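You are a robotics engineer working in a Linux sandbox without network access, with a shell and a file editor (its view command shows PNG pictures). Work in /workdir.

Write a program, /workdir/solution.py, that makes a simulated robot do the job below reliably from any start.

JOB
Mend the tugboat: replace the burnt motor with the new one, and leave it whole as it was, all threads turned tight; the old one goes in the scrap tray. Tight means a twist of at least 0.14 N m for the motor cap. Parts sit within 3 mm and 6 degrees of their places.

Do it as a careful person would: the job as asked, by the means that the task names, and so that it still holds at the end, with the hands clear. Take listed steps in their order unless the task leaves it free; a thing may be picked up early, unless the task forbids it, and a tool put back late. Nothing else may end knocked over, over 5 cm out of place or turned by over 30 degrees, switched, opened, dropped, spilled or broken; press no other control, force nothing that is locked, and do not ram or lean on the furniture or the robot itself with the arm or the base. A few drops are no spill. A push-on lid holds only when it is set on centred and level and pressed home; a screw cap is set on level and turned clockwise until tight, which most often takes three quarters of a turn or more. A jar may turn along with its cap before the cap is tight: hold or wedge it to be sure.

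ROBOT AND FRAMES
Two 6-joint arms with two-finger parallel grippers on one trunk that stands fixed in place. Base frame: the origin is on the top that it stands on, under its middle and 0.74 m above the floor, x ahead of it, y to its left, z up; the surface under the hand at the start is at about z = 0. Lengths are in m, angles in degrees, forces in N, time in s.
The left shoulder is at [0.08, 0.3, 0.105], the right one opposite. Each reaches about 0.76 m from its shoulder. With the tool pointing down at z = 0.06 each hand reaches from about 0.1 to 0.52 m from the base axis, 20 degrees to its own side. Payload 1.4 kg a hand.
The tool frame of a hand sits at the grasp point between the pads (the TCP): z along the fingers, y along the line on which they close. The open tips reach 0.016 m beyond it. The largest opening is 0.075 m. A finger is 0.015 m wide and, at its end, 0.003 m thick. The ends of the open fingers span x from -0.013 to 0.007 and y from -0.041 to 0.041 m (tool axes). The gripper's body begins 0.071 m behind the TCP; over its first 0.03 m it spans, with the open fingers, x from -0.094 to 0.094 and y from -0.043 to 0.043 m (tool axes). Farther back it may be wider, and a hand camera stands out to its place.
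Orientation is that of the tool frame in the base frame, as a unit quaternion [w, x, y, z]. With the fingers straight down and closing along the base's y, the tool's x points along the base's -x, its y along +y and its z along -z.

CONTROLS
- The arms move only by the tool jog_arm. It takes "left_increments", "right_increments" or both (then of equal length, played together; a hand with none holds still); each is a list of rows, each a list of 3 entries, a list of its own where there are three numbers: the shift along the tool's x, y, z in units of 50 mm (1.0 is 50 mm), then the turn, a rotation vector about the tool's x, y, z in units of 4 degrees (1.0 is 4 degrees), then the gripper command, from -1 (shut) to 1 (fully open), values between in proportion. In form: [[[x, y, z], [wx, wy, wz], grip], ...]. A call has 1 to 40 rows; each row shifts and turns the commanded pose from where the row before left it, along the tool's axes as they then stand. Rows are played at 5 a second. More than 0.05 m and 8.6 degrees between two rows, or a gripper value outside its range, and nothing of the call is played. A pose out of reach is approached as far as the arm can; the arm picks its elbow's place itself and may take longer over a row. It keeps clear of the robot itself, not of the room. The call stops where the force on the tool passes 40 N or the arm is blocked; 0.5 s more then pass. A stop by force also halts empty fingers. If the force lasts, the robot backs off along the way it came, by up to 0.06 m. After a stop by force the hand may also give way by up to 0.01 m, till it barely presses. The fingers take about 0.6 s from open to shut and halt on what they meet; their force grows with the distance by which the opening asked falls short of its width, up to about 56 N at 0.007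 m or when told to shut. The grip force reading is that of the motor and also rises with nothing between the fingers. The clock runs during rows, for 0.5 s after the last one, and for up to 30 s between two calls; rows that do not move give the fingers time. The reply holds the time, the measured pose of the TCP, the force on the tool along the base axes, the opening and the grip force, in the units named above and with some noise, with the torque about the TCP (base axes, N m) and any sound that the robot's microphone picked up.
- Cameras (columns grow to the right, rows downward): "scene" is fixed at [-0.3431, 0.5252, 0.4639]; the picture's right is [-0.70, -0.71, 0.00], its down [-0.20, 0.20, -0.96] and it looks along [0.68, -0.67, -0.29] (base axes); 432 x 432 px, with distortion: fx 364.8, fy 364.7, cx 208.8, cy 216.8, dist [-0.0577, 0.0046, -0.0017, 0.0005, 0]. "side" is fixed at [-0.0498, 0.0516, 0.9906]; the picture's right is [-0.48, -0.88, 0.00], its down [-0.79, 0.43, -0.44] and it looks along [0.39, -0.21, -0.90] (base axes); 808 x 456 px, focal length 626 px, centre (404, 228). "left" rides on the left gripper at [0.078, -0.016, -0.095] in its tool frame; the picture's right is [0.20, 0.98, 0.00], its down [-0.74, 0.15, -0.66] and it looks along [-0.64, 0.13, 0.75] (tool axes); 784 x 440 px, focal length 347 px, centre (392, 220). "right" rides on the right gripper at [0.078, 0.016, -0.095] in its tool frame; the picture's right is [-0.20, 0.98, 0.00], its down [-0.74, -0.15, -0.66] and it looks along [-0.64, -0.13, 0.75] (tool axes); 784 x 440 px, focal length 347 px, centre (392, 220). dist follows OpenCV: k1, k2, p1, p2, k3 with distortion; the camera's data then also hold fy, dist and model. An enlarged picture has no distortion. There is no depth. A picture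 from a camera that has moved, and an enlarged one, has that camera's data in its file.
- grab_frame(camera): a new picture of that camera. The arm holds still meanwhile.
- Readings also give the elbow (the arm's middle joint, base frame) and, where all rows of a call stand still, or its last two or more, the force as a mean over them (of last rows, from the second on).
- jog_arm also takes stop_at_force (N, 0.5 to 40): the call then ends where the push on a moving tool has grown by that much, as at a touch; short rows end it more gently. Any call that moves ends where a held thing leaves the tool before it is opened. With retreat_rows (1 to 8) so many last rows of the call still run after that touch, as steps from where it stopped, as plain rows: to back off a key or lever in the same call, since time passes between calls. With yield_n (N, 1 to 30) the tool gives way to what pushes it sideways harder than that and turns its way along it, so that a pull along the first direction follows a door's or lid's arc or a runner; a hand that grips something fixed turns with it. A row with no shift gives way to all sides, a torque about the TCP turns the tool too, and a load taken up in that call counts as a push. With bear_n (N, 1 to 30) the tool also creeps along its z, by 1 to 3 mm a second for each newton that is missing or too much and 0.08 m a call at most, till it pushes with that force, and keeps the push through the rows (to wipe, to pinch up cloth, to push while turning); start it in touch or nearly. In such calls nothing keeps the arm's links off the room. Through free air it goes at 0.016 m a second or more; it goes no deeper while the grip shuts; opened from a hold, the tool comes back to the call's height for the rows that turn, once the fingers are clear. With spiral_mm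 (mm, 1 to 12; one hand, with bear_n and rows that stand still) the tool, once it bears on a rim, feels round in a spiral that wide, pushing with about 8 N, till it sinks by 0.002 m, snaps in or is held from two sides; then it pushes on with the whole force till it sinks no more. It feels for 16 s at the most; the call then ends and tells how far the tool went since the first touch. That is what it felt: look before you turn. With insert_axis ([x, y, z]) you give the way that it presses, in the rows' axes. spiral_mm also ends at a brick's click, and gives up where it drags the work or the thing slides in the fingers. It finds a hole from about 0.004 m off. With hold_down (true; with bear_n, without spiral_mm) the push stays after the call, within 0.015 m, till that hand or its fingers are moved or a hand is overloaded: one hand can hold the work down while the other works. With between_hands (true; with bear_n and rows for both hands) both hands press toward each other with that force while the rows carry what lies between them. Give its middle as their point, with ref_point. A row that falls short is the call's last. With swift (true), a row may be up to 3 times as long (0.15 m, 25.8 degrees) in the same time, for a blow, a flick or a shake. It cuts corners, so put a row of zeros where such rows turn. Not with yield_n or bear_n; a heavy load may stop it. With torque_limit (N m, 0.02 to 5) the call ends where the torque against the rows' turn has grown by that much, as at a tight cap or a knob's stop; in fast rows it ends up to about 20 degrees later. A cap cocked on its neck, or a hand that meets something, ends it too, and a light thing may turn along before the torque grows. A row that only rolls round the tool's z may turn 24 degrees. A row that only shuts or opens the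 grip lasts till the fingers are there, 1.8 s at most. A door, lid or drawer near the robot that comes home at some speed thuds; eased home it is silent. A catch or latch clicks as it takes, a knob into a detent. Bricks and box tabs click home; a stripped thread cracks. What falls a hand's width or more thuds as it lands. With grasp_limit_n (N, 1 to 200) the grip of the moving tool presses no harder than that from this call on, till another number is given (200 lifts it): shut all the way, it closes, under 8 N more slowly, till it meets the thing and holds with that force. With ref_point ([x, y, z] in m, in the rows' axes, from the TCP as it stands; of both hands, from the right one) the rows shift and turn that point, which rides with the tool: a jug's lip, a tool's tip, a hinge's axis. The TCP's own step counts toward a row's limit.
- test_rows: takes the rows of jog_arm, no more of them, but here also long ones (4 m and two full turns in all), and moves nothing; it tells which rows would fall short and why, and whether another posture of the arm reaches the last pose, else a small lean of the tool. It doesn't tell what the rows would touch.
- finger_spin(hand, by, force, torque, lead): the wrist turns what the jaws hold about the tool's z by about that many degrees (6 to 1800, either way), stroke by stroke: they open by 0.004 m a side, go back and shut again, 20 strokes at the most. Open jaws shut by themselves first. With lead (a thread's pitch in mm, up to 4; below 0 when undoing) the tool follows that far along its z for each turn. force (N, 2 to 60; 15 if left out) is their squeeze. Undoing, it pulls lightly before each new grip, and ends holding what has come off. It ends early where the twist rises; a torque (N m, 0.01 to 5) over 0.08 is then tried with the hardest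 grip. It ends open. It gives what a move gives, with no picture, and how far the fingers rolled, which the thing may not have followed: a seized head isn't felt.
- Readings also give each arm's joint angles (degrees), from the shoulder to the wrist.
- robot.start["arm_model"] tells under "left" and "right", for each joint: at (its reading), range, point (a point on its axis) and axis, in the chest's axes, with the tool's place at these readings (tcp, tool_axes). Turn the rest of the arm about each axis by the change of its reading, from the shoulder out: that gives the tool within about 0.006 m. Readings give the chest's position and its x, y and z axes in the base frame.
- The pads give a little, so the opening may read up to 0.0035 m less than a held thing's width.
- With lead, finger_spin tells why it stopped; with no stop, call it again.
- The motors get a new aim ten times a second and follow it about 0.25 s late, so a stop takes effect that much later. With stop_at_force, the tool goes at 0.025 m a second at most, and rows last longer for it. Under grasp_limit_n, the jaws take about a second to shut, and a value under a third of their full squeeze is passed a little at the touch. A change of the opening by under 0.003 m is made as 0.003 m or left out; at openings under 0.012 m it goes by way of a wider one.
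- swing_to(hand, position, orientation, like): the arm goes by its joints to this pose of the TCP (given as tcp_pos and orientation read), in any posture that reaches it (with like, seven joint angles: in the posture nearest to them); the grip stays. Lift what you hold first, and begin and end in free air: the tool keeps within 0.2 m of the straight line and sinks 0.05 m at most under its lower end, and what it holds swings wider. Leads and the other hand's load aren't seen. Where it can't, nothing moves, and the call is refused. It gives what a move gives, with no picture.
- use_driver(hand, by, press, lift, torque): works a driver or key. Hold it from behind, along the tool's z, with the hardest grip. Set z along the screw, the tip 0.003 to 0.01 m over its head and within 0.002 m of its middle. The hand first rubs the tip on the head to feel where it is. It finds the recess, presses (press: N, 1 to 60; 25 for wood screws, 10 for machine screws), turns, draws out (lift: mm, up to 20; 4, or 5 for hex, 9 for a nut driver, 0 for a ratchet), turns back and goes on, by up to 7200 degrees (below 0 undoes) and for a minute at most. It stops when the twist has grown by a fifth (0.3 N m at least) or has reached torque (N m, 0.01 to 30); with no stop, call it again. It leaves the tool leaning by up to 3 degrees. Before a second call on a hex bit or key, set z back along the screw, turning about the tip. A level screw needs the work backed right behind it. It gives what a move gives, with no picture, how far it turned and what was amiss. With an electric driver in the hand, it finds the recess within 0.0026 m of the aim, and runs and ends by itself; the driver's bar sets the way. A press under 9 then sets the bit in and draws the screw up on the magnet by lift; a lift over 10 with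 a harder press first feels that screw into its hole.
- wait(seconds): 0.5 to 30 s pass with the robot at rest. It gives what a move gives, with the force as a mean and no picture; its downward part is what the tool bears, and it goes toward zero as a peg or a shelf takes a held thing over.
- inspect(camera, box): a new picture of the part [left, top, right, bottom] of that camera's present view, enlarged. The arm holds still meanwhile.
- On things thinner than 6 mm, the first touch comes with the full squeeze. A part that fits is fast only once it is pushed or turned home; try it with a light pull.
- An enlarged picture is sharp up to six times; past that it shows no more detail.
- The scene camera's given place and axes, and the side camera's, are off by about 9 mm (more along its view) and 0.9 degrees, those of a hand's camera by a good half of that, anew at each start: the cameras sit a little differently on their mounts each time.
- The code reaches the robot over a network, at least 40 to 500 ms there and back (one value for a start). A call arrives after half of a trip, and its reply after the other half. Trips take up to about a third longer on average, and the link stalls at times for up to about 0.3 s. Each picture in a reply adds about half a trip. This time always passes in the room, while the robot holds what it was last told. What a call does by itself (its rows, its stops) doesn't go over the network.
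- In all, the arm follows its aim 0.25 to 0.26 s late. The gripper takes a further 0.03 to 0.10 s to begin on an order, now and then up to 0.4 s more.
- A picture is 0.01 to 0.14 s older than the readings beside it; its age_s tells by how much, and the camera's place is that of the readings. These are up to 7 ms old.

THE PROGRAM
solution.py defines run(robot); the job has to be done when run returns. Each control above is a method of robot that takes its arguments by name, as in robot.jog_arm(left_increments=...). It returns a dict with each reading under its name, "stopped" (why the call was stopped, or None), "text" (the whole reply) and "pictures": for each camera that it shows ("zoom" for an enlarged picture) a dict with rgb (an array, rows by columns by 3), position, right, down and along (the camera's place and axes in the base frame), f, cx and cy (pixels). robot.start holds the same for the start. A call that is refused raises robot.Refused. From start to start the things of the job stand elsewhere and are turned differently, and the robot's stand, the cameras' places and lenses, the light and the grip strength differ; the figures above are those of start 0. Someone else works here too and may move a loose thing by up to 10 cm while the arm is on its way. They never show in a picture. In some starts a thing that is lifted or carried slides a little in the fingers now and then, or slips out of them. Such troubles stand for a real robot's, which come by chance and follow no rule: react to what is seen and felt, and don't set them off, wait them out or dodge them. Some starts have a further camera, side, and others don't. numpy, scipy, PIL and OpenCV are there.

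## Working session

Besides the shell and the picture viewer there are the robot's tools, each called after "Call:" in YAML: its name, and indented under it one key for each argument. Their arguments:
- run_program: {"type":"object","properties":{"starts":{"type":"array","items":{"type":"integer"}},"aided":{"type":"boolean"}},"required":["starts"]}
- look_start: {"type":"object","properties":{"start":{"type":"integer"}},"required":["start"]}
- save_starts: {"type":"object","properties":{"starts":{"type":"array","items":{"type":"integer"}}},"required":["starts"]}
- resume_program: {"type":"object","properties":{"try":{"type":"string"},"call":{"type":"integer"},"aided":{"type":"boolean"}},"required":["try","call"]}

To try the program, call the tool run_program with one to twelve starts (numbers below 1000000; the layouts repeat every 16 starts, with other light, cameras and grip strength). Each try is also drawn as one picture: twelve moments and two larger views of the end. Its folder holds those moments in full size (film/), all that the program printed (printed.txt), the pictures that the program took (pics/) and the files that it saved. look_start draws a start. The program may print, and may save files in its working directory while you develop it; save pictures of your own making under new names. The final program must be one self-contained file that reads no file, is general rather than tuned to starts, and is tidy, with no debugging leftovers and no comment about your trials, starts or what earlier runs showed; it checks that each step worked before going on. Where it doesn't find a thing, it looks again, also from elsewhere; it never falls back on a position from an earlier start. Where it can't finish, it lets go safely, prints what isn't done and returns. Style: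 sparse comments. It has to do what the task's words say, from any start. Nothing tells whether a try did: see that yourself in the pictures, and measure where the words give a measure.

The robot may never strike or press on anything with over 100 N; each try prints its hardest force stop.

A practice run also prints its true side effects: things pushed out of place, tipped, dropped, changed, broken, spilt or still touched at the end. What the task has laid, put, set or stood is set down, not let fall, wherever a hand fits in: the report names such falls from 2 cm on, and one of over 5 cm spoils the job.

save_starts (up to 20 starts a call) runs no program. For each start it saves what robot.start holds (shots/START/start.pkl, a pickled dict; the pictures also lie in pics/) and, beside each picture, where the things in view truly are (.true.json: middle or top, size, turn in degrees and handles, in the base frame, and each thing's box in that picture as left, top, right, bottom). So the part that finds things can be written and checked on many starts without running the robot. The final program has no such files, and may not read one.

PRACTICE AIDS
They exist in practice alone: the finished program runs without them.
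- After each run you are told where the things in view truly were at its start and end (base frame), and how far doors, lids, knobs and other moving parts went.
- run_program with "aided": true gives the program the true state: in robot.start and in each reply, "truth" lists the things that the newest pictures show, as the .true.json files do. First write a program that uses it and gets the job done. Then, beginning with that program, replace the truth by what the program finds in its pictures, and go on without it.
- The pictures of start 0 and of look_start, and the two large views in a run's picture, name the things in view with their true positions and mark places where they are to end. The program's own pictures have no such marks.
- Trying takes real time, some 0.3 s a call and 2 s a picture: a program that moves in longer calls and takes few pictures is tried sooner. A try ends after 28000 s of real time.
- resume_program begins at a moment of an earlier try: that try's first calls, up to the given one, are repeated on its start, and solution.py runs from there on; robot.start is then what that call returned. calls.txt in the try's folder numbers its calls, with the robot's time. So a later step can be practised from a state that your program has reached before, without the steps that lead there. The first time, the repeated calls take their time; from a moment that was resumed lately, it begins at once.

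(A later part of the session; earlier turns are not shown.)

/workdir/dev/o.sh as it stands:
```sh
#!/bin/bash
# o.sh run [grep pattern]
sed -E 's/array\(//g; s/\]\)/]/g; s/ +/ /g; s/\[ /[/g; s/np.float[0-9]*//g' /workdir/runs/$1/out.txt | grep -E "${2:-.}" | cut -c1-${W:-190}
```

```bash
cd /workdir; cat src/g_plan.py dev/x_lib.py
```

```text
# Planning

def off_segment(P, a, b):
    d = np.subtract(b, a)
    along = np.clip(((P - a) * d).sum(-1, keepdims=True) / (d * d).sum(-1, keepdims=True), 0, 1)
    return norm(P - a - along * d, axis=-1)


def joint_line(a, b):
    """Joint angles from a to b, one for each row."""
    return np.linspace(a, b, int(np.max(abs(b - a) / [3, 3, 4, 6, 7, 8])) + 2)[1:]


class Planner(Sight):
    """Chooses arms, grasps, places and ways that keep clear of everything known."""
    PARK = np.array([0, -30, 105, 82, 90, 0])

    def __init__(self, robot):
        super().__init__(robot)
        self.busy, self.dice = None, np.random.default_rng(0)

    def gaps(self, arm, q, width, *but):
        """Room round each ball of the hand and each corner of its load, in each posture."""
        balls = hand_balls(width, arm.eye)
        balls[:, 3] += 0.0005 + 0.03 * norm(balls[:, :3], axis=1)
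        if arm.load and arm.load not in but:
            balls = np.r_[balls, np.pad(apply(arm.load.local, arm.load.corners), ((0, 0), (0, 1)))]
        bones = arm.chain.bones(q)[:, :, None]
        P = np.concatenate([apply(arm.fk(q), balls[:, :3]), bones[:, 2]], 1)
        other = self.arms[arm is self.arms[0]]
        idle = other.posture(self.PARK) if other is self.busy else other.q
        limbs = [other.chain.base, *other.chain.bones(idle), other.fk(idle)[:3, 3]]
        rods = TRUNK + [(a, b, 0.06) for a, b in zip(limbs, limbs[1:])]
        rods += [(arm.chain.base, bones[:, 0], 0.045), (bones[:, 0], bones[:, 1], 0.04)]
        room = P[..., 2]
        for a, b, radius in rods:
            room = np.minimum(room, off_segment(P, a, b) - radius)
        for solid, T in self.bodies(arm.load, *but):
            normals, offsets = solid.placed(T)
            room = np.minimum(room, np.max([P @ n + d for n, d in zip(normals, offsets)], 0))
        return room - np.r_[balls[:, 3], 0.05]

    def costs(self, arm, part, poses, grasps):
        """How awkward each grasp is for each pose of a part; infinite where it cannot be done."""
        G = poses[:, None] @ grasps
        cost, ok = np.full(G.shape[:2], np.inf), abs(G[..., 2, 1]) < 0.12
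        q = arm.ik(shift(z=np.array([0, part.rise]))[:, None] @ G[ok])
        room = arm.chain.room(q).min(0)
        ok[ok], q, room = room > 2.5, q[:, room > 2.5], room[room > 2.5]
        gaps = np.minimum(*[self.gaps(arm, at, part.opening, part) for at in q])
        awkward = 6 / room + np.maximum(55 - q[0, :, 2], 0) / 25 + (1 + G[ok][:, 2, 2])
        tight = 0.25 * np.exp(-gaps / 0.007).sum(-1) + 4000 * np.maximum(-gaps.min(-1), 0)
        cost[ok] = np.where(gaps.min(-1) > -0.002, awkward + tight, np.inf)
        return cost

    def ease(self, arm, part, poses):
        """Like costs, for the best of the poses that look alike."""
        cost = self.costs(arm, part, part.alike(poses), part.grasps)
        return cost.reshape(len(poses), -1, len(part.grasps)).min(1)

    def spots(self, part, rests, count):
        """Resting poses on bare mat, away from the well and the other things, the best first."""
        places = apply(self.boat.T, self.chart.spots(0.012 + norm(part.corners[:, :2], axis=1).max()))
        worth = np.zeros(len(places))
        for thing in self.things:
            if thing is not part and thing.local is not None and thing.on is None:
                away = norm(places[:, :2] - thing.place[:2], axis=1)
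                worth += np.minimum(away, 0.16 if thing in (self.boat, self.new) else 0.12)
                worth[(away < thing.radius + part.radius + 0.015) & (thing is not self.boat)] = -1
        chosen = []
        for i in np.argsort(-worth):
            if worth[i] > 0 and len(chosen) < count and all(norm(places[i] - places[j]) > 0.04 for j in chosen):
                chosen.append(i)
        poses = (pose(p=places[chosen] * [1, 1, 0])[:, None] @ rests).reshape(-1, 4, 4)
        return poses, np.repeat(25 * (worth.max(initial=0) - worth[chosen]), len(rests))

    def choose(self, part, targets, extra):
        """The arm and tool pose that take a part to one of the targets most easily. If none can,
        the part first goes to a place from which another grasp can; that place is then the target."""
        arms = [arm for arm in self.arms if arm.sighted]
        here = part.alike(part.T[None])
        take = np.array([self.costs(arm, part, here, part.grasps) + 0.3 * (arm is not self.busy) for arm in arms])
        give = np.array([(self.ease(arm, part, targets) + extra[:, None]).min(0, initial=np.inf) for arm in arms])
        total = take + give[:, None]
        if total.min() > 14:
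            stops, detour = self.spots(part, part.rests, 10)
            ease = np.array([self.ease(arm, part, stops) for arm in arms])
            detour = detour + (ease + give[:, None]).min((0, 2)) + 3 * (stops[:, 2, 2] > 0.5)
            relay = take + (ease + detour[:, None]).min(1, initial=np.inf)[:, None]
            if relay.min() < total.min():
                total, targets, extra = relay, stops, detour
        if total.min() == np.inf:
            raise Mishap(f'no grasp was found for the {part.name}')
        a, spin, grasp = np.unravel_index(total.argmin(), total.shape)
        note('choose', part.name, arms[a].side, spin, grasp, round(total.min(), 1), round(take[a, spin, grasp], 1), len(targets))
        return arms[a], here[spin] @ part.grasps[grasp], targets, extra

    def target(self, arm, targets, extra):
        """The pose, among the targets, in which the held part is set down most easily."""
        part = arm.load
        poses, grasp = part.alike(targets), inv(part.local)
        cost = self.costs(arm, part, poses, grasp[None])[:, 0] + np.repeat(extra, len(poses) // len(targets))
        cost += np.nan_to_num(abs(arm.ik(poses @ grasp) - arm.q).max(-1)) / 150
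        note('target', part.name, round(cost.min(), 1), poses[cost.argmin(), :3, 3] * 1e3)
        return poses[cost.argmin()] if cost.min() < np.inf else None

    def stroke(self):
        """The arm, grasp and run of angles that turn the cap most easily."""
        angles, best = np.arange(0, 720, 5), (np.inf,)
        for arm in [arm for arm in self.arms if arm.sighted]:
            cost = self.costs(arm, self.cap, self.boat.T @ pose(rz(angles[:72])) @ Cap.seat, self.cap.grasps)
            for grasp, column in zip(self.cap.grasps, np.tile(cost.T, 2)):
                for n in range(5, 41):
                    means = np.lib.stride_tricks.sliding_window_view(column, n).mean(1)
                    i = means.argmin()
                    total = means[i] + 120 / n + 0.3 * (arm is not self.busy)
                    if total < best[0]:
                        best = total, arm, grasp, angles[i:i + n]
        if best[0] == np.inf:
            raise Trouble('the cap is out of reach')
        note('stroke', round(best[0], 1), best[1].side, np.degrees(np.arcsin(-best[2][0, 2])).round(), best[3][[0, -1]])
        return best[1:]

    def lookout(self, arm, place):
        """How poorly the best of many high postures shows a place, and that posture."""
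        q = arm.posture(self.dice.uniform([-25, -40, 70, 50, 40, -115], [50, 10, 115, 90, 140, 115], (8000, 6)))
        camera = arm.fk(q) @ arm.eye
        P, ray = apply(inv(camera), place), place - camera[:, :3, 3]
        off = norm(P[:, :2] / np.maximum(P[:, 2:], 0.01) - [0, -0.27], axis=1) + abs(q - arm.q).max(1) / 1000
        off += 0.3 * norm(ray[:, :2], axis=1) / abs(ray[:, 2]) + np.maximum(0.3 + ray[:, 2], 0) * 3
        best = np.argsort(off)[:100]
        off = off[best] + 9 * (self.gaps(arm, q[best], arm.width).min(-1) < 0.03)
        return off.min(), q[best[off.argmin()]]

    def route(self, arm, goal, strays=0):
        """Joint angles that lead to the goal, by way of raised or folded postures where need be."""
        nodes = [arm.q, goal]
        for q in nodes[:2] + [(arm.q + goal) / 2]:
            near = [q + np.r_[0, k * (self.PARK - q)[1:4], 0, 0] for k in (0.3, 0.6, 1)]
            near += [q - [0, lift, 0, 0, 0, 0] for lift in (6, 13, 25) if q[1] - lift > -50]
            near += [*arm.ik(shift(z=[0.03, 0.07]) @ arm.fk(q))]
            near += [*self.dice.normal(q - [0, 8, 0, 0, 0, 0], [10, 10, 10, 20, 20, 25], (strays, 6))]
            nodes += [at for at in near if arm.chain.room(at) > 2 and self.gaps(arm, at[None], arm.width).min() > 0.008]
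        floor = min(self.gaps(arm, np.array(nodes[:2]), arm.width).min() - 0.002, 0.004)
        cost = np.zeros((len(nodes),) * 2)
        for i, j in zip(*np.triu_indices(len(nodes), 1)):
            gaps = self.gaps(arm, joint_line(nodes[i], nodes[j]), arm.width).min(-1)
            cost[i, j] = (gaps.min() > floor) * (2 + (1 + 12 * np.maximum(1 - gaps / 0.03, 0) ** 2).sum())
            if j == 1 and gaps.min() > 0.025:
                break
        towards, i, path = shortest_path(cost, directed=False, indices=1, return_predecessors=True)[1], 0, []
        if towards[0] < 0 and strays:
            raise Mishap('no clear way was found')
        if towards[0] < 0:
            return self.route(arm, goal, 12)
        while i != 1:
            path, i = path + list(joint_line(nodes[i], nodes[towards[i]])), towards[i]
        return path


import pickle, time, builtins, traceback, warnings, copy
np.set_printoptions(precision=2,suppress=True,linewidth=220,legacy='1.25')
_f=open('out.txt','w'); _G=None
def note(*a,keep=None):
    if a and a[0] in('seated','stroked','insert','set','clasp','measure') and _G.truth:
        key='cap' if a[0]=='stroked' else a[1]; t=[v for k,v in _G.truth.items() if key in k]
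        if t: a+=('TRUE',t[0]['n'],t[0].get('centre'),t[0].get('tilt'),t[0].get('foot_top_z'))
    if keep is None: builtins.print(f'[{_G.n}]' if _G else '',*a,file=_f,flush=True)
    if a and a[0]=='STEP': _G.save(a[1])
def print(*a):
    builtins.print(*a); note('PRINT',*a)
class Spy:
    def __init__(s, robot):
        s.robot=robot; s.start=dict(robot.start); s.Refused=robot.Refused; s.log=[]; s.n=0; s.job=None; s.truth={}; s.t0=time.time()
    def state(s):
        j=s.job; ix=lambda o: None if o is None else (j.things+j.arms).index(o)
        return dict(arms=[{k:(ix(v) if k=='load' else copy.copy(v)) for k,v in a.__dict__.items() if k not in('robot','chain','glimpses')} for a in j.arms],
            things=[(ix(t.on),t.local,t.last) for t in j.things],doubt=j.doubt.copy(),busy=ix(j.busy),fixtures=[(f.v,T) for f,T in j.fixtures])
    def save(s,name):
        pickle.dump(dict(s.state(),seen=s.job.chart.seen,bare=s.job.chart.bare,step=name,model=s.start['arm_model']),open(f'state{s.n}.pkl','wb'))
        note('real',round(time.time()-s.t0),'cpu',round(time.process_time()))
    def __getattr__(s,name):
        def call(**kw):
            t=time.time(); r=getattr(s.robot,name)(**kw); s.n+=1
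            d={k:v for k,v in r.items() if k!='pictures'}
            d['pictures']={c:{k:v for k,v in p.items() if k!='rgb'} for c,p in (r.get('pictures') or {}).items()}
            s.log.append(dict(n=s.n,name=name,kw=kw,r=d,real=time.time()-t,state=s.state() if d['pictures'] and s.job else None))
            for t in r.get('truth') or []: s.truth[t['name']]=dict(t,n=s.n)
            if 'left_tcp_pos' in r:
                extra=[l for l in r['text'].split('\n') if not l.startswith(('left_','right_','chest','time','right joints','left joints'))]
                if r['stopped'] or 'heard' in r['text'] or 'short' in r['text']: note('  robot:',' | '.join(extra)[:300])
            return r
        return call
def restore(j,d):
    every=j.things+j.arms; at=lambda i: None if i is None else every[i]
    for a,x in zip(j.arms,d['arms']): a.__dict__.update(x); a.load=at(x['load'])
    for t,(on,local,last) in zip(j.things,d['things']): t.on,t.local,t.last=at(on),local,last
    j.doubt,j.busy,j.fixtures=d['doubt'],at(d['busy']),[(Solid(v*1000),T) for v,T in d['fixtures']]
    if j.boat.local is not None: j.boat.model=j.boat.hull
    if 'seen' in d: j.chart.seen,j.chart.bare=d['seen'],d['bare']
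_run,_Job=run,Job
class Job(_Job):
    def __init__(s,g):
        d=pickle.load(open('/workdir/runs/'+RESUME,'rb')) if RESUME else None
        if d: g.start['arm_model']=d['model']; g.start['pictures']=pickle.load(open('/workdir/shots/1/start.pkl','rb'))['pictures']
        super().__init__(g); g.job=s; s.first=None
        if d: restore(s,d); s.first=d['step']
    def steps(s):
        L=super().steps(); names=[n for n,_ in L]
        return L[names.index(s.first) if s.first else 0:LAST]
def run(robot):
    global _G
    g=_G=Spy(robot)
    try: _run(g)
    except Exception: print(traceback.format_exc())
    g.save('end'); pickle.dump(g.log,open('log.pkl','wb'))
```

```bash
cd /workdir; cat src/h_job.py
```

```text
# Moving and finding

class Worker(Planner):
    """Moves the arms, finds things, and takes and sets down parts."""
    ROUND_BOAT = [(0, -0.12, 0), (0.18, -0.05, 0), (-0.18, -0.05, 0), (0, 0.07, 0), (0.15, -0.24, 0), (-0.15, -0.24, 0),
                  (0.3, 0, 0), (-0.3, 0, 0)]

    def go(self, arm, goal):
        if self.busy not in (None, arm):
            self.go(self.busy, self.busy.posture(self.PARK))
        self.busy = arm
        if arm.chain.room(goal) < 0:
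            raise Mishap('a pose is out of reach')
        arm.follow(self.route(arm, goal))

    def scan(self, arm, q):
        """Looks from a high posture for the boat, the free mat and whatever is missing."""
        self.go(arm, q)
        view = self.picture(arm)
        if arm.glimpses:
            view = self.calibrate(arm, view)
        if arm.glimpses:
            return
        if self.boat.local is None:
            if not self.search(arm, view, self.boat):
                return
            self.boat.model = self.boat.hull
            for part in (self.old, self.cap, self.cabin):
                part.put(self.boat.T @ part.seat, self.boat)
        if self.see(arm, self.boat, view=view) and not arm.load:
            self.fixtures = []
            self.chart.add(self.blocked(view, arm), inv(arm.camera) @ self.boat.T)
            self.fixtures = self.chart.leaflets()
        for thing in self.things:
            if thing.local is None and arm.sighted:
                self.search(arm, view, thing)

    def survey(self):
        for arm in self.arms:
            arm.glimpses.append(self.picture(arm).img)
            arm.follow(joint_line(arm.q, arm.posture(self.PARK)))
            arm.glimpses.append(self.picture(arm).img)
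        for swivel in (6, 28, 45):
            for arm in self.arms:
                if arm.glimpses or self.boat.local is None:
                    self.scan(arm, arm.posture([swivel, -20, 104, 81, 46, 106]))
        if self.boat.local is None:
            raise Trouble('the boat was not found')
        for arm in self.arms * 2:
            if not arm.sighted:
                self.look(self.boat.place * [1, 1, 0], [arm])
        for place in self.ROUND_BOAT[:3]:
            if not self.chart.shows(place):
                self.look(apply(self.boat.T, place))
        self.find(self.tray)
        self.find(self.new)
        self.fixtures = self.chart.leaflets() + self.chart.clutter(self.boat, [self.tray, self.new])
        note('leaflet', self.fixtures[0][1][:2, 3] * 1e3, self.fixtures[0][0].v[[0, -1], 0])

    def look(self, place, arms=None):
        """Scans from the best lookout of any hand that is free to go there."""
        arms = arms or ([self.busy] if self.busy.load else [arm for arm in self.arms if arm.sighted])
        views = [self.lookout(arm, place) for arm in arms]
        best = np.argmin([off + 0.1 * (arm is not self.busy) for arm, (off, _) in zip(arms, views)])
        note('look', place, arms[best].side, round(views[best][0], 2), views[best][1].round())
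        if views[best][0] < 1:
            self.scan(arms[best], views[best][1])

    def find(self, thing):
        """Looks for a missing thing where it last was, then all round the boat."""
        places = ([] if thing.last is None else [thing.last * [1, 1, 0]]) + list(apply(self.boat.T, self.ROUND_BOAT))
        for place in places * 2:
            if thing.local is None:
                self.look(place)
        if thing.local is None:
            raise Trouble(f'the {thing.name} was not found')

    def watch(self, arm, thing, loose=0.003):
        """Looks at a thing from close by, and stops the step if it is not where it was."""
        if thing.on is not None:
            view = self.picture(arm, self.boat)
            if not self.see(arm, self.boat, view=view):
                raise Mishap('the boat could not be made out')
            return self.measure(arm, thing)
        before = thing.T
        if not self.see(arm, thing, loose):
            thing.lose()
        if thing.local is None or np.greater(gap(before, thing.T), (0.015, 12)).any():
            raise Mishap(f'the {thing.name} is not where it was')
        return True

    def steer(self, arm, thing, tool, tolerance):
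        """Brings the tool to the pose tool(), which each look at the thing corrects."""
        for _ in range(5):
            arm.land(tool())
            if gap(arm.T, tool())[0] > 0.015:
                raise Mishap('something is in the way')
            self.watch(arm, thing)
            miss = (tool() @ inv(arm.T) - np.eye(4)) @ np.r_[thing.place, 1]
            note('steer', thing.name, miss[:3] * 1e3, round(gap(arm.T, tool())[1], 1))
            if norm(miss[:3] * [1, 1, 0.7]) < tolerance and gap(arm.T, tool())[1] < 1000 * tolerance + 0.5:
                break

    def reach(self, arm, part, grasp):
        """Brings the open fingers down round a part."""
        def tool(height):
            return lambda: shift(z=height) @ self.upright(part) @ grasp

        arm.fingers(part.opening)
        self.go(arm, arm.ik(tool(part.rise)()))
        self.watch(arm, part, 0.012)
        self.steer(arm, part, tool(part.rise - 0.012), 0.0025)
        self.steer(arm, part, tool(0), 0.0014)

    def upright(self, part):
        """A part's pose; in the boat, without the little lean that measuring it leaves."""
        if part.on is not self.boat:
            return part.T
        return self.boat.T @ pose(rz(heading(part.local[:3, 0])), part.local[:3, 3])

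    def clasp(self, arm, part):
        arm.fingers(0, part.force)
        note('clasp', part.name, arm.width, round(part.width(arm.T), 4))
        if not -0.006 < arm.width - part.width(arm.T) < 0.002:
            self.let_go(arm, part)
            raise Mishap(f'the fingers missed the {part.name}')

    def lift(self, arm, part, grasp):
        above = shift(z=part.rise) @ self.upright(part) @ grasp
        arm.load, part.on, part.local = part, arm, inv(grasp)
        arm.line(above, 0.006, free=False)
        if abs(arm.T[2, 3] - above[2, 3]) > 0.015:
            self.let_go(arm, part, self.boat)
            raise Mishap(f'the {part.name} did not come up')
        self.measure(arm, part)

    def let_go(self, arm, part, on=None):
        if arm.load:
            arm.load = None
            part.put(part.T, on)
        arm.fingers(part.opening)
        self.raise_hand(arm, part.rise)

    @staticmethod
    def raise_hand(arm, height):
        path = arm.ik(between(arm.T, shift(z=height) @ arm.T, 0.008)[1:])
        arm.follow(path[np.cumprod(arm.chain.room(path) > -3) > 0])

    def set_down(self, arm, T, tray=None):
        """Lowers the held part until it bears on the table or the tray, and checks that it stays."""
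        part = arm.load
        self.go(arm, arm.ik(shift(z=part.rise) @ T @ inv(part.local)))
        if tray:
            within = inv(tray.T) @ T
            self.watch(arm, tray, 0.012)
            T = tray.T @ within
        else:
            self.see(arm, self.boat)
        self.measure(arm, part)
        arm.line(shift(z=0.007) @ T @ inv(part.local))
        for depth in (0.005, 0.01, 0.015):
            arm.line(shift(z=-depth) @ T @ inv(part.local), 0.004, free=False)
            if part.T[2, 3] - T[2, 3] + depth > 0.0035:
                break
        note('set', part.name, untwist(T, part.T) * 1e3, arm.force)
        T = pose(T[:3, :3], [*part.T[:2, 3], T[2, 3]])
        self.let_go(arm, part)
        part.put(T)
        self.watch(arm, part, 0.005)


# The job

class Job(Worker):
    def insert(self, arm, T):
        """Lowers the held part into its seat. Where it lands on the rim, the next try aims off by that much."""
        part, seat, trim = arm.load, inv(self.boat.T) @ T, np.zeros(2)

        def tool(height, offset=(0, 0)):
            return lambda: self.boat.T @ shift(*offset, height) @ seat @ inv(part.local)

        self.go(arm, arm.ik(tool(part.rise)()))
        self.watch(arm, part)
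        self.steer(arm, part, tool(part.rise - 0.008), 0.002)
        self.steer(arm, part, tool(part.rim + 0.003), 0.001)
        for attempt in range(12):
            arm.land(tool(part.rim - 0.004, trim + self.dice.normal(0, 0.0001 * attempt, 2))(), free=False)
            self.watch(arm, part)
            miss = apply(inv(self.boat.T), part.T[:3, 3])[:2]
            note('insert', part.name, trim * 1e3, miss * 1e3, round(part.height * 1e3, 1), arm.force)
            if part.height < part.rim - 0.0012:
                arm.line(tool(part.sunk - 0.007, trim)(), 0.004, free=False)
                self.watch(arm, part)
                if part.height < part.sunk:
                    break
            trim = trim - 0.5 * miss
        else:
            raise Mishap(f'the {part.name} would not go in')
        if part is self.cabin:
            self.snap(arm)
        self.let_go(arm, part, self.boat)
        self.watch(arm, part)
        note('seated', part.name, untwist(seat, part.local) * 1e3)
        if part.height > part.sunk:
            raise Mishap(f'the {part.name} is not in its seat')

    def snap(self, arm):
        """Presses the cabin until it is heard to snap home."""
        q, arm.heard, T0 = arm.q, '', arm.T
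        for force in range(14, 44, 4):
            stopped = arm.send([arm.bearing(q, force)], 2)
            note('press', force, arm.force, arm.torque, arm.heard, untwist(T0, arm.T) * 1e3)
            if 'snap' in arm.heard or stopped or norm(arm.force) > 33:
                break
        arm.send([arm.q], 1)
        if 'snap' not in arm.heard:
            raise Mishap('the cabin did not snap home')

    def holds(self, where, part):
        """Whether a part is in the boat, in the tray, or (for None) on the table."""
        if where is self.tray:
            return part.on is None and (abs(apply(inv(where.T), part.place)[:2]) < [0.046, 0.036]).all()
        return part.on is where and (where is None or part.height < part.sunk)

    def targets(self, part, where):
        if where is None:
            return self.spots(part, UPRIGHT if part.round else SPINS, 10)
        self.find(where)
        return (where.T @ (part.seat if where is self.boat else shift(z=0.004)))[None], np.zeros(1)

    def carry(self, part, where):
        """Takes a part one leg of the way to where it belongs."""
        arm = part.on
        final = targets, extra = self.targets(part, where)
        if arm not in self.arms:
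            arm, tool, targets, extra = self.choose(part, *final)
            grasp = inv(part.T) @ tool
            self.reach(arm, part, grasp)
            self.clasp(arm, part)
            self.lift(arm, part, grasp)
        T = self.target(arm, targets, extra)
        if T is None:
            targets, extra = self.spots(part, part.rests, 10)
            T = self.target(arm, targets, extra)
        if T is None:
            raise Trouble(f'no place was found for the {part.name}')
        if targets is final[0] and where is self.boat:
            self.insert(arm, T)
        else:
            self.set_down(arm, T, where if targets is final[0] else None)

    def bring(self, part, where):
        for _ in range(8):
            try:
                self.find(part)
                if self.holds(where, part):
                    return
                self.carry(part, where)
            except Mishap as mishap:
                print(f'Trying again: {mishap}.')
                self.raise_hand(self.busy, 0.03)
        raise Trouble(f'the {part.name} could not be moved')

    def turn(self, sense):
        """Turns the cap stroke by stroke: off (1) until it can be lifted, or on (-1) until it stops
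        and the fingers slide round it, which takes well over the twist that is asked."""
        cap, (arm, grasp, angles) = self.cap, self.stroke()
        angles = angles[::sense]
        climb = (angles - angles[0]) / 360 * cap.PITCH

        def tool(angle, height):
            return self.boat.T @ pose(rz(angle), shift(z=height)[..., :3, 3]) @ cap.seat @ grasp

        cap.local = pose(rz(angles[0]), cap.local[:3, 3])
        self.reach(arm, cap, grasp)
        for _ in range(int(1.6 * cap.THREAD / abs(climb[-1])) + 2):
            height = np.clip(cap.height, 0, cap.THREAD)
            self.clasp(arm, cap)
            arm.follow(arm.ik(tool(angles, height + climb + 0.002 * sense)), free=False)
            twist_felt, end = arm.torque[2], np.clip(height + climb[-1], 0, cap.THREAD)
            note('stroked', sense, round(cap.height * 1e3, 1), arm.torque, arm.force, arm.heard, arm.aim - arm.q)
            if sense > 0 and end > cap.THREAD - 0.0015:
                arm.line(tool(angles[-1], end + 0.011), 0.004, free=False)
                rose = arm.T[2, 3] - tool(angles[-1], end)[2, 3]
                note('pulled', rose * 1e3, arm.force)
                if rose > 0.005:
                    cap.local = pose(rz(angles[-1])) @ cap.seat @ shift(z=end)
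                    return self.lift(arm, cap, grasp)
            arm.line(tool(angles[-1], end), free=False)
            if sense < 0 and height < 0.0008 and twist_felt > 0.3:
                return self.let_go(arm, cap)
            arm.fingers(cap.opening)
            arm.follow(arm.ik(tool(angles[::-2], end)))
            cap.local = pose(rz(angles[0])) @ cap.seat @ shift(z=end)
            self.steer(arm, cap, lambda: tool(angles[0], np.clip(cap.height, 0, cap.THREAD)), 0.0014)
        self.let_go(arm, cap)
        raise Mishap('the cap did not come off' if sense > 0 else 'the cap did not get tight')

    def screw(self, sense):
        for _ in range(3):
            try:
                return self.turn(sense)
            except Mishap as mishap:
                print(f'Trying again: {mishap}.')
                if self.cap.on is not self.boat:
                    return
                self.let_go(self.busy, self.cap)
        raise Trouble('the cap could not be turned')

    def leave(self):
        """Sets down what is still held and takes the hands away."""
        arm = self.busy
        if arm and arm.load:
            T = self.target(arm, *self.spots(arm.load, arm.load.rests, 10))
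            if T is not None:
                self.set_down(arm, T)
        if arm:
            self.go(arm, arm.posture(self.PARK))

    def steps(self):
        return [('find the boat, the tray and the new motor', self.survey),
                ('take the cabin off', lambda: self.bring(self.cabin, None)),
                ('unscrew the cap', lambda: self.screw(1)),
                ('set the cap aside', lambda: self.bring(self.cap, None)),
                ('put the burnt motor in the tray', lambda: self.bring(self.old, self.tray)),
                ('put the new motor in', lambda: self.bring(self.new, self.boat)),
                ('set the cap on', lambda: self.bring(self.cap, self.boat)),
                ('turn the cap tight', lambda: self.screw(-1)),
                ('put the cabin back', lambda: self.bring(self.cabin, self.boat))]


def run(robot):
    job = Job(robot)
    left = job.steps()
    try:
        while left:
            note('STEP', left[0][0])
            left[0][1]()
            left.pop(0)
        print('The tugboat is mended.')
    except (Trouble, robot.Refused) as trouble:
        print(f'Stopped: {trouble}. Not done: ' + '; '.join(name for name, _ in left) + '.')
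    try:
        job.leave()
    except (Trouble, robot.Refused) as trouble:
        print(f'The hands could not be taken away: {trouble}.')
```

```bash
cd /workdir; W=260 dev/o.sh 033_start35 'robot:|PRINT|STEP|stroked|insert|press|seated|pulled' | tail -50; echo; W=200 dev/o.sh 033_start32 | tail -20
```

```text
[0] STEP find the boat, the tray and the new motor
[17] STEP take the cabin off
[42] robot: heard: pop
[51] STEP unscrew the cap
[64] stroked 1 0.5 [-0.06 -0.09 -0.08] [-8.7 6.3 0.5] heard: pop [-0.46 0.5 -0.56 0.8 0.15 -0.9 ] TRUE 64 [0.397, 0.09, 0.072] 0 [0.057, 0.086]
[86] stroked 1 1.7 [-0.01 -0.15 -0.1 ] [-8.9 7.4 -0.5] heard: pop [-0.35 1.01 -1.61 1.71 0.53 -0.96] TRUE 86 [0.397, 0.09, 0.073] 0 [0.058, 0.087]
[108] stroked 1 2.5 [-0.07 -0.02 -0.11] [-7.3 7.2 -5.6] heard: pop [-0.46 0.76 -1.51 1.65 0.21 -0.73] TRUE 108 [0.397, 0.09, 0.074] 0 [0.059, 0.088]
[130] stroked 1 3.8 [-0.06 -0.04 -0.09] [-7.4 7.3 0. ] heard: pop [-0.28 0.99 -1.15 1.31 0.28 -1.17] TRUE 130 [0.397, 0.09, 0.075] 0 [0.06, 0.089]
[131] pulled 1.7802342022510826 [-10.7 8.6 -4.2]
[141] stroked 1 4.8 [-0.14 0. -0.1 ] [-6.5 7. 0.3] heard: pop [-0.27 1.04 -1.3 1.49 0.3 -0.95] TRUE 141 [0.397, 0.09, 0.076] 0 [0.061, 0.09]
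[142] pulled 1.4358132194903366 [-8.7 6.8 -4. ]
[152] stroked 1 5.9 [-0.06 -0.1 -0.06] [-6.8 7.6 0.4] heard: pop [-0.49 1.12 -1.42 1.81 -0.07 -0.94] TRUE 152 [0.397, 0.09, 0.077] 1 [0.062, 0.092]
[153] pulled 9.69552651588014 [-7.1 6.3 -2.6]
[155] STEP set the cap aside
[163] STEP put the burnt motor in the tray
[190] STEP put the new motor in
[233] insert new motor [0. 0.] [0.91 -1.37] 10.5 [-0.4 -0.7 2. ] TRUE 233 [0.397, 0.09, 0.073] 1 [0.055, 0.09]
[240] seated new motor [-0.31 -0.44 0.4 6.29 5.01 -2.89] TRUE 240 [0.397, 0.09, 0.063] 0 [0.046, 0.081]
[240] STEP set the cap on
[288] insert cap [0. 0.] [1.19 -0.04] 10.4 [-0.8 -2.1 7. ] TRUE 288 [0.398, 0.088, 0.08] 0 [0.066, 0.095]
[291] insert cap [-0.6 0.02] [-0.44 -0.16] 6.3 [-0.3 -2.5 8.5] TRUE 291 [0.397, 0.09, 0.077] 0 [0.062, 0.091]
[298] seated cap [-0.09 1.02 6.57 5.22 -5.09 -1.47] TRUE 298 [0.397, 0.09, 0.077] 0 [0.062, 0.091]
[298] STEP turn the cap tight
[317] stroked -1 6.5 [0.02 0.19 0.11] [-9. 3.2 0.2] heard: pop [0.41 2.24 -2.11 2.41 -1.08 1.35] TRUE 317 [0.397, 0.09, 0.075] 0 [0.061, 0.09]
[339] stroked -1 5.4 [-0.17 -0.43 0.09] [-11.6 4.1 -0.7] heard: pop [0.5 0.94 -1. 1.28 -0.62 0.18] TRUE 339 [0.397, 0.09, 0.074] 0 [0.06, 0.089]
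[352] stroked -1 4.2 [0.02 0.13 0.09] [-9.2 2.9 0.8] heard: pop [0.28 1.76 -1.31 1.61 -1.41 1.05] TRUE 352 [0.397, 0.09, 0.073] 0 [0.059, 0.088]
[368] stroked -1 3.1 [-0.01 -0.03 0.13] [-9.8 2.7 0.2] heard: pop [0.23 1.31 -0.59 0.87 -1.13 1.02] TRUE 368 [0.397, 0.09, 0.072] 0 [0.058, 0.087]
[390] stroked -1 2.5 [-0.06 -0.06 0.1 ] [-11.5 2.3 -0.1] heard: pop [0.32 1.32 -0.35 0.54 -1.27 0.67] TRUE 390 [0.397, 0.09, 0.071] 0 [0.057, 0.086]
[400] stroked -1 1.1 [-0.11 -0.11 0.36] [-9. 3.4 0.1] heard: pop [-0.19 1.44 -0.8 1.33 -0.77 1.89] TRUE 400 [0.397, 0.09, 0.071] 0 [0.056, 0.085]
[418] robot: stopped in row 34 (left hand): the held thing left the tool; the commanded pose is now the measured one
[418] PRINT Trying again: the arm was stopped on its way.
[444] robot: stopped in row 29 (left hand): the held thing left the tool; the commanded pose is now the measured one
[444] PRINT Trying again: the arm was stopped on its way.
[476] robot: stopped in row 23 (left hand): the held thing left the tool; the commanded pose is now the measured one
[476] PRINT Trying again: the arm was stopped on its way.
[478] PRINT Stopped: the cap could not be turned. Not done: turn the cap tight; put the cabin back.

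[14] eye left 0.84 147 [2.06 -0.03 12. 2.94 4.37 -2.04]
[14] unseen boat 0.78 104
[14] look [0.3 -0.16 0. ] left 0.19 [-48. -4. 78. 73. 113. -100.]
[16] see boat 0.96 276 [18.2 6.2 5.6 50.9 -18.2 -23.8]
[16] search tray []
[16] look [0.24 -0.34 0. ] left 0.34 [-40. -26. 88. 68. 133. -112.]
[18] see boat 0.92 171 [1.5 2.7 -1.4 3.1 -1.9 3.3]
[18] search tray [(0.3, [222., -347.])]
[18] try tray 0.73 33
[18] look [0.17 -0.16 -0. ] left 0.19 [-42. 3. 88. 69. 136. -98.]
[20] see boat 0.99 278 [3.4 -1.7 4.4 -8.1 -4.6 -2.5]
[20] search tray [(0.31, [221., -346.])]
[20] try tray 0.91 42
[20] look [0.24 -0.34 0. ] left 0.3 [-41. -0. 73. 60. 138. -108.]
[22] see boat 0.92 209 [-1.8 3.7 0.1 2.5 0.7 7.7]
[22] search tray [(0.3, [222., -346.])]
[22] try tray 0.73 36
[22] look [0.24 0.02 -0. ] left 0.05 [-33. -6. 78. 90. 114. -108.]
[22] PRINT Stopped: a pose is out of reach. Not done: find the boat, the tray and the new motor; take the cabin off; unscrew the cap; set the cap aside; put the burnt motor in the tray; put the new mo
[23] real 62 cpu 17
```

```bash
cd /workdir; W=200 dev/o.sh 033_start32 | head -16; ls runs/033_start32 runs/033_start32/pics | head -60
```

```text
[0] STEP find the boat, the tray and the new motor
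[0] real 0 cpu 1
[8] eye right 0.8 156 [-6.04 1.16 0.69 0.77 9.94 -0.01]
[8] search boat [(0.32, [299., -162.]), (0.04, [462., -135.]), (0.04, [461., -8.]), (0.04, [514., -118.])]
[8] try boat 0.99 457
[8] see boat 0.99 457 [0.3 -6.8 -1. 7.8 -15.6 -272. ]
[8] see boat 0.99 377 [-0. -0. -0. -0.3 0.2 -0. ]
[8] search tray []
[8] search new motor [(0.24, [182., 166.]), (0.24, [187., 168.]), (0.24, [327., -2.]), (0.21, [14., 22.]), (0.2, [87., 204.]), (0.18, [-34., 73.]), (0.17, [178., -17.]), (0.17, [-48., -30.]), (0.17, [
[9] try new motor 0.33 52
[10] try new motor 0.32 59
[11] try new motor 0.83 163
[11] see new motor 0.83 163 [1.4 -1.3 -0.7 -76.1 -6.9 1. ]
[14] eye left 0.84 147 [2.06 -0.03 12. 2.94 4.37 -2.04]
[14] unseen boat 0.78 104
[14] look [0.3 -0.16 0. ] left 0.19 [-48. -4. 78. 73. 113. -100.]
runs/033_start32:
calls.txt
film
film.png
log.pkl
out.txt
pics
printed.txt
solution.py
state0.pkl
state23.pkl

runs/033_start32/pics:
000_left.json
000_left.png
000_right.json
000_right.png
000_scene.json
000_scene.png
000_side.json
000_side.png
001_right.json
001_right.png
004_right.json
004_right.png
005_left.json
005_left.png
008_left.json
008_left.png
010_right.json
010_right.png
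012_zoom.json
012_zoom.png
014_zoom.json
014_zoom.png
015_zoom.json
015_zoom.png
020_left.json
020_left.png
023_left.json
023_left.png
025_left.json
025_left.png
028_left.json
028_left.png
030_left.json
030_left.png
```

```bash
cd /workdir; cat dev/dbg.py dev/ed.py dev/sh.py dev/v1.py
```

```text
import json,pickle,glob,os,time,warnings
KEEP=[]; QUIET=False
def note(*a,keep=None):
    if keep is not None: KEEP.append(keep); del KEEP[:-400]
    elif not QUIET: print(*a)
for _n in sorted(glob.glob('/workdir/src/[a-y]_*.py')): exec(compile(open(_n).read(),_n,'exec'))
from PIL import Image
np.set_printoptions(precision=2,suppress=True,linewidth=200,legacy='1.25')
warnings.simplefilter('ignore')
def load_run(d):
    d=d if os.path.isdir(d) else '/workdir/runs/'+d
    log=pickle.load(open(d+'/log.pkl','rb'))
    files=sorted((f for f in glob.glob(d+'/pics/*.png') if not os.path.basename(f).startswith('000')),key=lambda f:int(os.path.basename(f).split('_')[0]))
    n=sum(len(l['r']['pictures']) for l in log); files=files[-n:]
    out=[];last=None;k=0
    for l in log:
        if 'left_tcp_pos' in l['r']: last=l['r']
        for c,p in l['r']['pictures'].items():
            p=dict(p); p['file']=files[k]; k+=1
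            out.append((l,last,p))
    return log,out
def rgb(p): return np.array(Image.open(p['file']).convert('RGB'))
def paint(view,scale=1):
    o=(np.clip(view.img/np.percentile(view.img,99),0,1)**0.8*255).astype('uint8')
    return cv2.resize(o,None,fx=scale,fy=scale,interpolation=cv2.INTER_CUBIC)
def draw(k,width=None):
    fit,view,outline,good=k; scale=(width or view.size[0])/view.size[0]; o=paint(view,scale)
    for p,g in zip(view.pixels(apply(fit.T,outline.points)),good):
        cv2.circle(o,tuple(((p+0.5)*scale*16-8).astype(int)),16,(0,255,0) if g else (255,0,255),-1,cv2.LINE_AA,4)
    return o
def wire(o,view,scene,scale=1,col=(0,255,255)):
    for s,T in scene:
        P=apply(T,s.v)
        if P[:,2].min()<0.001: continue
        hull=cv2.convexHull(((view.pixels(P)+0.5)*scale-0.5).astype('f4'))
        cv2.polylines(o,[(hull*16).astype('i4')],True,col,1,cv2.LINE_AA,4)
def sheet(ims,cols,out='/tmp/a.png'):
    h=max(i.shape[0] for i in ims);w=max(i.shape[1] for i in ims)
    M=np.zeros((h*((len(ims)+cols-1)//cols),w*cols,3),'uint8')
    for k,i in enumerate(ims): M[h*(k//cols):h*(k//cols)+i.shape[0],w*(k%cols):w*(k%cols)+i.shape[1]]=i
    Image.fromarray(M).save(out)
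def truth(n):
    out={}
    for f in glob.glob(f'/workdir/shots/{n}/pics/*.true.json'):
        for t in json.load(open(f))['things']: out[t['name']]=t
    return out
class Fake:
    def __init__(s,start): s.start=start; s.Refused=Exception
def restore(j,d):
    every=j.things+j.arms; at=lambda i: None if i is None else every[i]
    for a,x in zip(j.arms,d['arms']): a.__dict__.update(x); a.load=at(x['load'])
    for t,(on,local,last) in zip(j.things,d['things']): t.on,t.local,t.last=at(on),local,last
    j.doubt,j.busy,j.fixtures=d['doubt'],at(d['busy']),[(Solid(v*1000),T) for v,T in d['fixtures']]
    if j.boat.local is not None: j.boat.model=j.boat.hull
    if 'seen' in d: j.chart.seen,j.chart.bare=d['seen'],d['bare']
def job_of(run):
    st=pickle.load(open('/workdir/shots/1/start.pkl','rb'))
    fs=sorted(glob.glob(f'/workdir/runs/{run}/state*.pkl'),key=lambda f:int(f.split('state')[-1][:-4]))
    d=pickle.load(open(fs[-1],'rb')); st['arm_model']=d['model']
    j=Job(Fake(st)); restore(j,d); return j
def at_call(j,pics,n,but=()):
    l,last,p=[x for x in pics if x[0]['n']==n][0]
    restore(j,l['state']); arm=[a for a in j.arms if a.side==l['kw']['camera']][0]
    view=View(np.float32(rgb(p))*arm.gain,p['f'],np.array([p['cx'],p['cy']])-0.5)
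    return arm,view
def plot(series,w=520,h=380,title=''):
    o=np.full((h,w,3),255,'uint8'); X=np.concatenate([s[0] for s in series]); Y=np.concatenate([s[1] for s in series])
    x0,x1,y0,y1=X.min(),X.max()+1e-9,Y.min(),Y.max()+1e-9
    px=lambda x,y:(int(35+(x-x0)/(x1-x0)*(w-45)),int(h-20-(y-y0)/(y1-y0)*(h-40)))
    for lo,hi,ax in((x0,x1,0),(y0,y1,1)):
        st=10**np.floor(np.log10((hi-lo)/3)); st*=5 if (hi-lo)/st>20 else 2 if (hi-lo)/st>10 else 1
        for t in np.arange(np.ceil(lo/st),hi/st)*st:
            a,b=(px(t,y0),px(t,y1)) if ax==0 else (px(x0,t),px(x1,t)); cv2.line(o,a,b,(220,220,220),1)
            cv2.putText(o,f'{t:.3g}',(a[0]-10,h-5) if ax==0 else (0,a[1]+4),0,0.35,(0,0,0),1,cv2.LINE_AA)
    for k,s in enumerate(series):
        col=[(0,0,200),(220,0,0),(0,150,0),(200,120,0),(150,0,150),(0,150,150)][k%6]; P=[px(x,y) for x,y in zip(*s[:2])]
        for p in P: cv2.circle(o,p,2,col,-1,cv2.LINE_AA)
        if len(s)>2: cv2.polylines(o,[np.array(P)],False,col,1,cv2.LINE_AA)
    cv2.putText(o,title,(45,14),0,0.5,(0,0,0),1,cv2.LINE_AA); return o
def sub(f,a,b,count=1):
    p='/workdir/src/'+f; s=open(p).read()
    assert s.count(a)>=1,('missing',f,a[:60])
    assert count!=1 or s.count(a)==1,('many',f,a[:60])
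    open(p,'w').write(s.replace(a,b))
def block(f,a,b,new):
    """replace from a up to (not including) b"""
    p='/workdir/src/'+f; s=open(p).read(); i=s.index(a); k=s.index(b,i+1) if b else len(s)
    open(p,'w').write(s[:i]+new+s[k:])
import sys,cv2,numpy as np
from PIL import Image
cols=int(sys.argv[1]);sc=float(sys.argv[2]);ims=[]
for f in sys.argv[3:]:
    a=np.array(Image.open(f).convert('RGB'))/255.
    a=(np.clip(a/np.percentile(a,99.5),0,1)**0.85*255).astype('uint8')
    ims.append(cv2.resize(a,None,fx=sc,fy=sc,interpolation=cv2.INTER_AREA))
h=max(i.shape[0] for i in ims);w=max(i.shape[1] for i in ims)
M=np.zeros((h*((len(ims)+cols-1)//cols),w*cols,3),'uint8')
for k,i in enumerate(ims): M[h*(k//cols):h*(k//cols)+i.shape[0],w*(k%cols):w*(k%cols)+i.shape[1]]=i
Image.fromarray(M).save('/tmp/a.png')
import sys; exec(open('/workdir/dev/dbg.py').read())
run=sys.argv[1]; j=job_of(run); log,pics=load_run(run); ims=[]
for n in map(int,sys.argv[2:]):
    arm,view=at_call(j,pics,n); j.wander(arm)
    fit=j.sight(arm,j.blocked(view,arm,j.boat),j.boat,j.boat.T)
    print(n,fit.share,fit.count,arm.bias,arm.drift)
    o=draw(KEEP[-1]); wire(o,view,[(s,inv(arm.eye)) for s in hand_model(arm.width)[1:]]); ims.append(o)
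sheet(ims,2 if len(ims)>1 else 1)
```

```bash
cd /workdir; P=runs/033_start32/pics; python3 dev/sh.py 2 0.8 $P/010_right.png $P/023_left.png $P/025_left.png $P/028_left.png $P/000_scene.png $P/000_side.png
```

```text
(no output)
```

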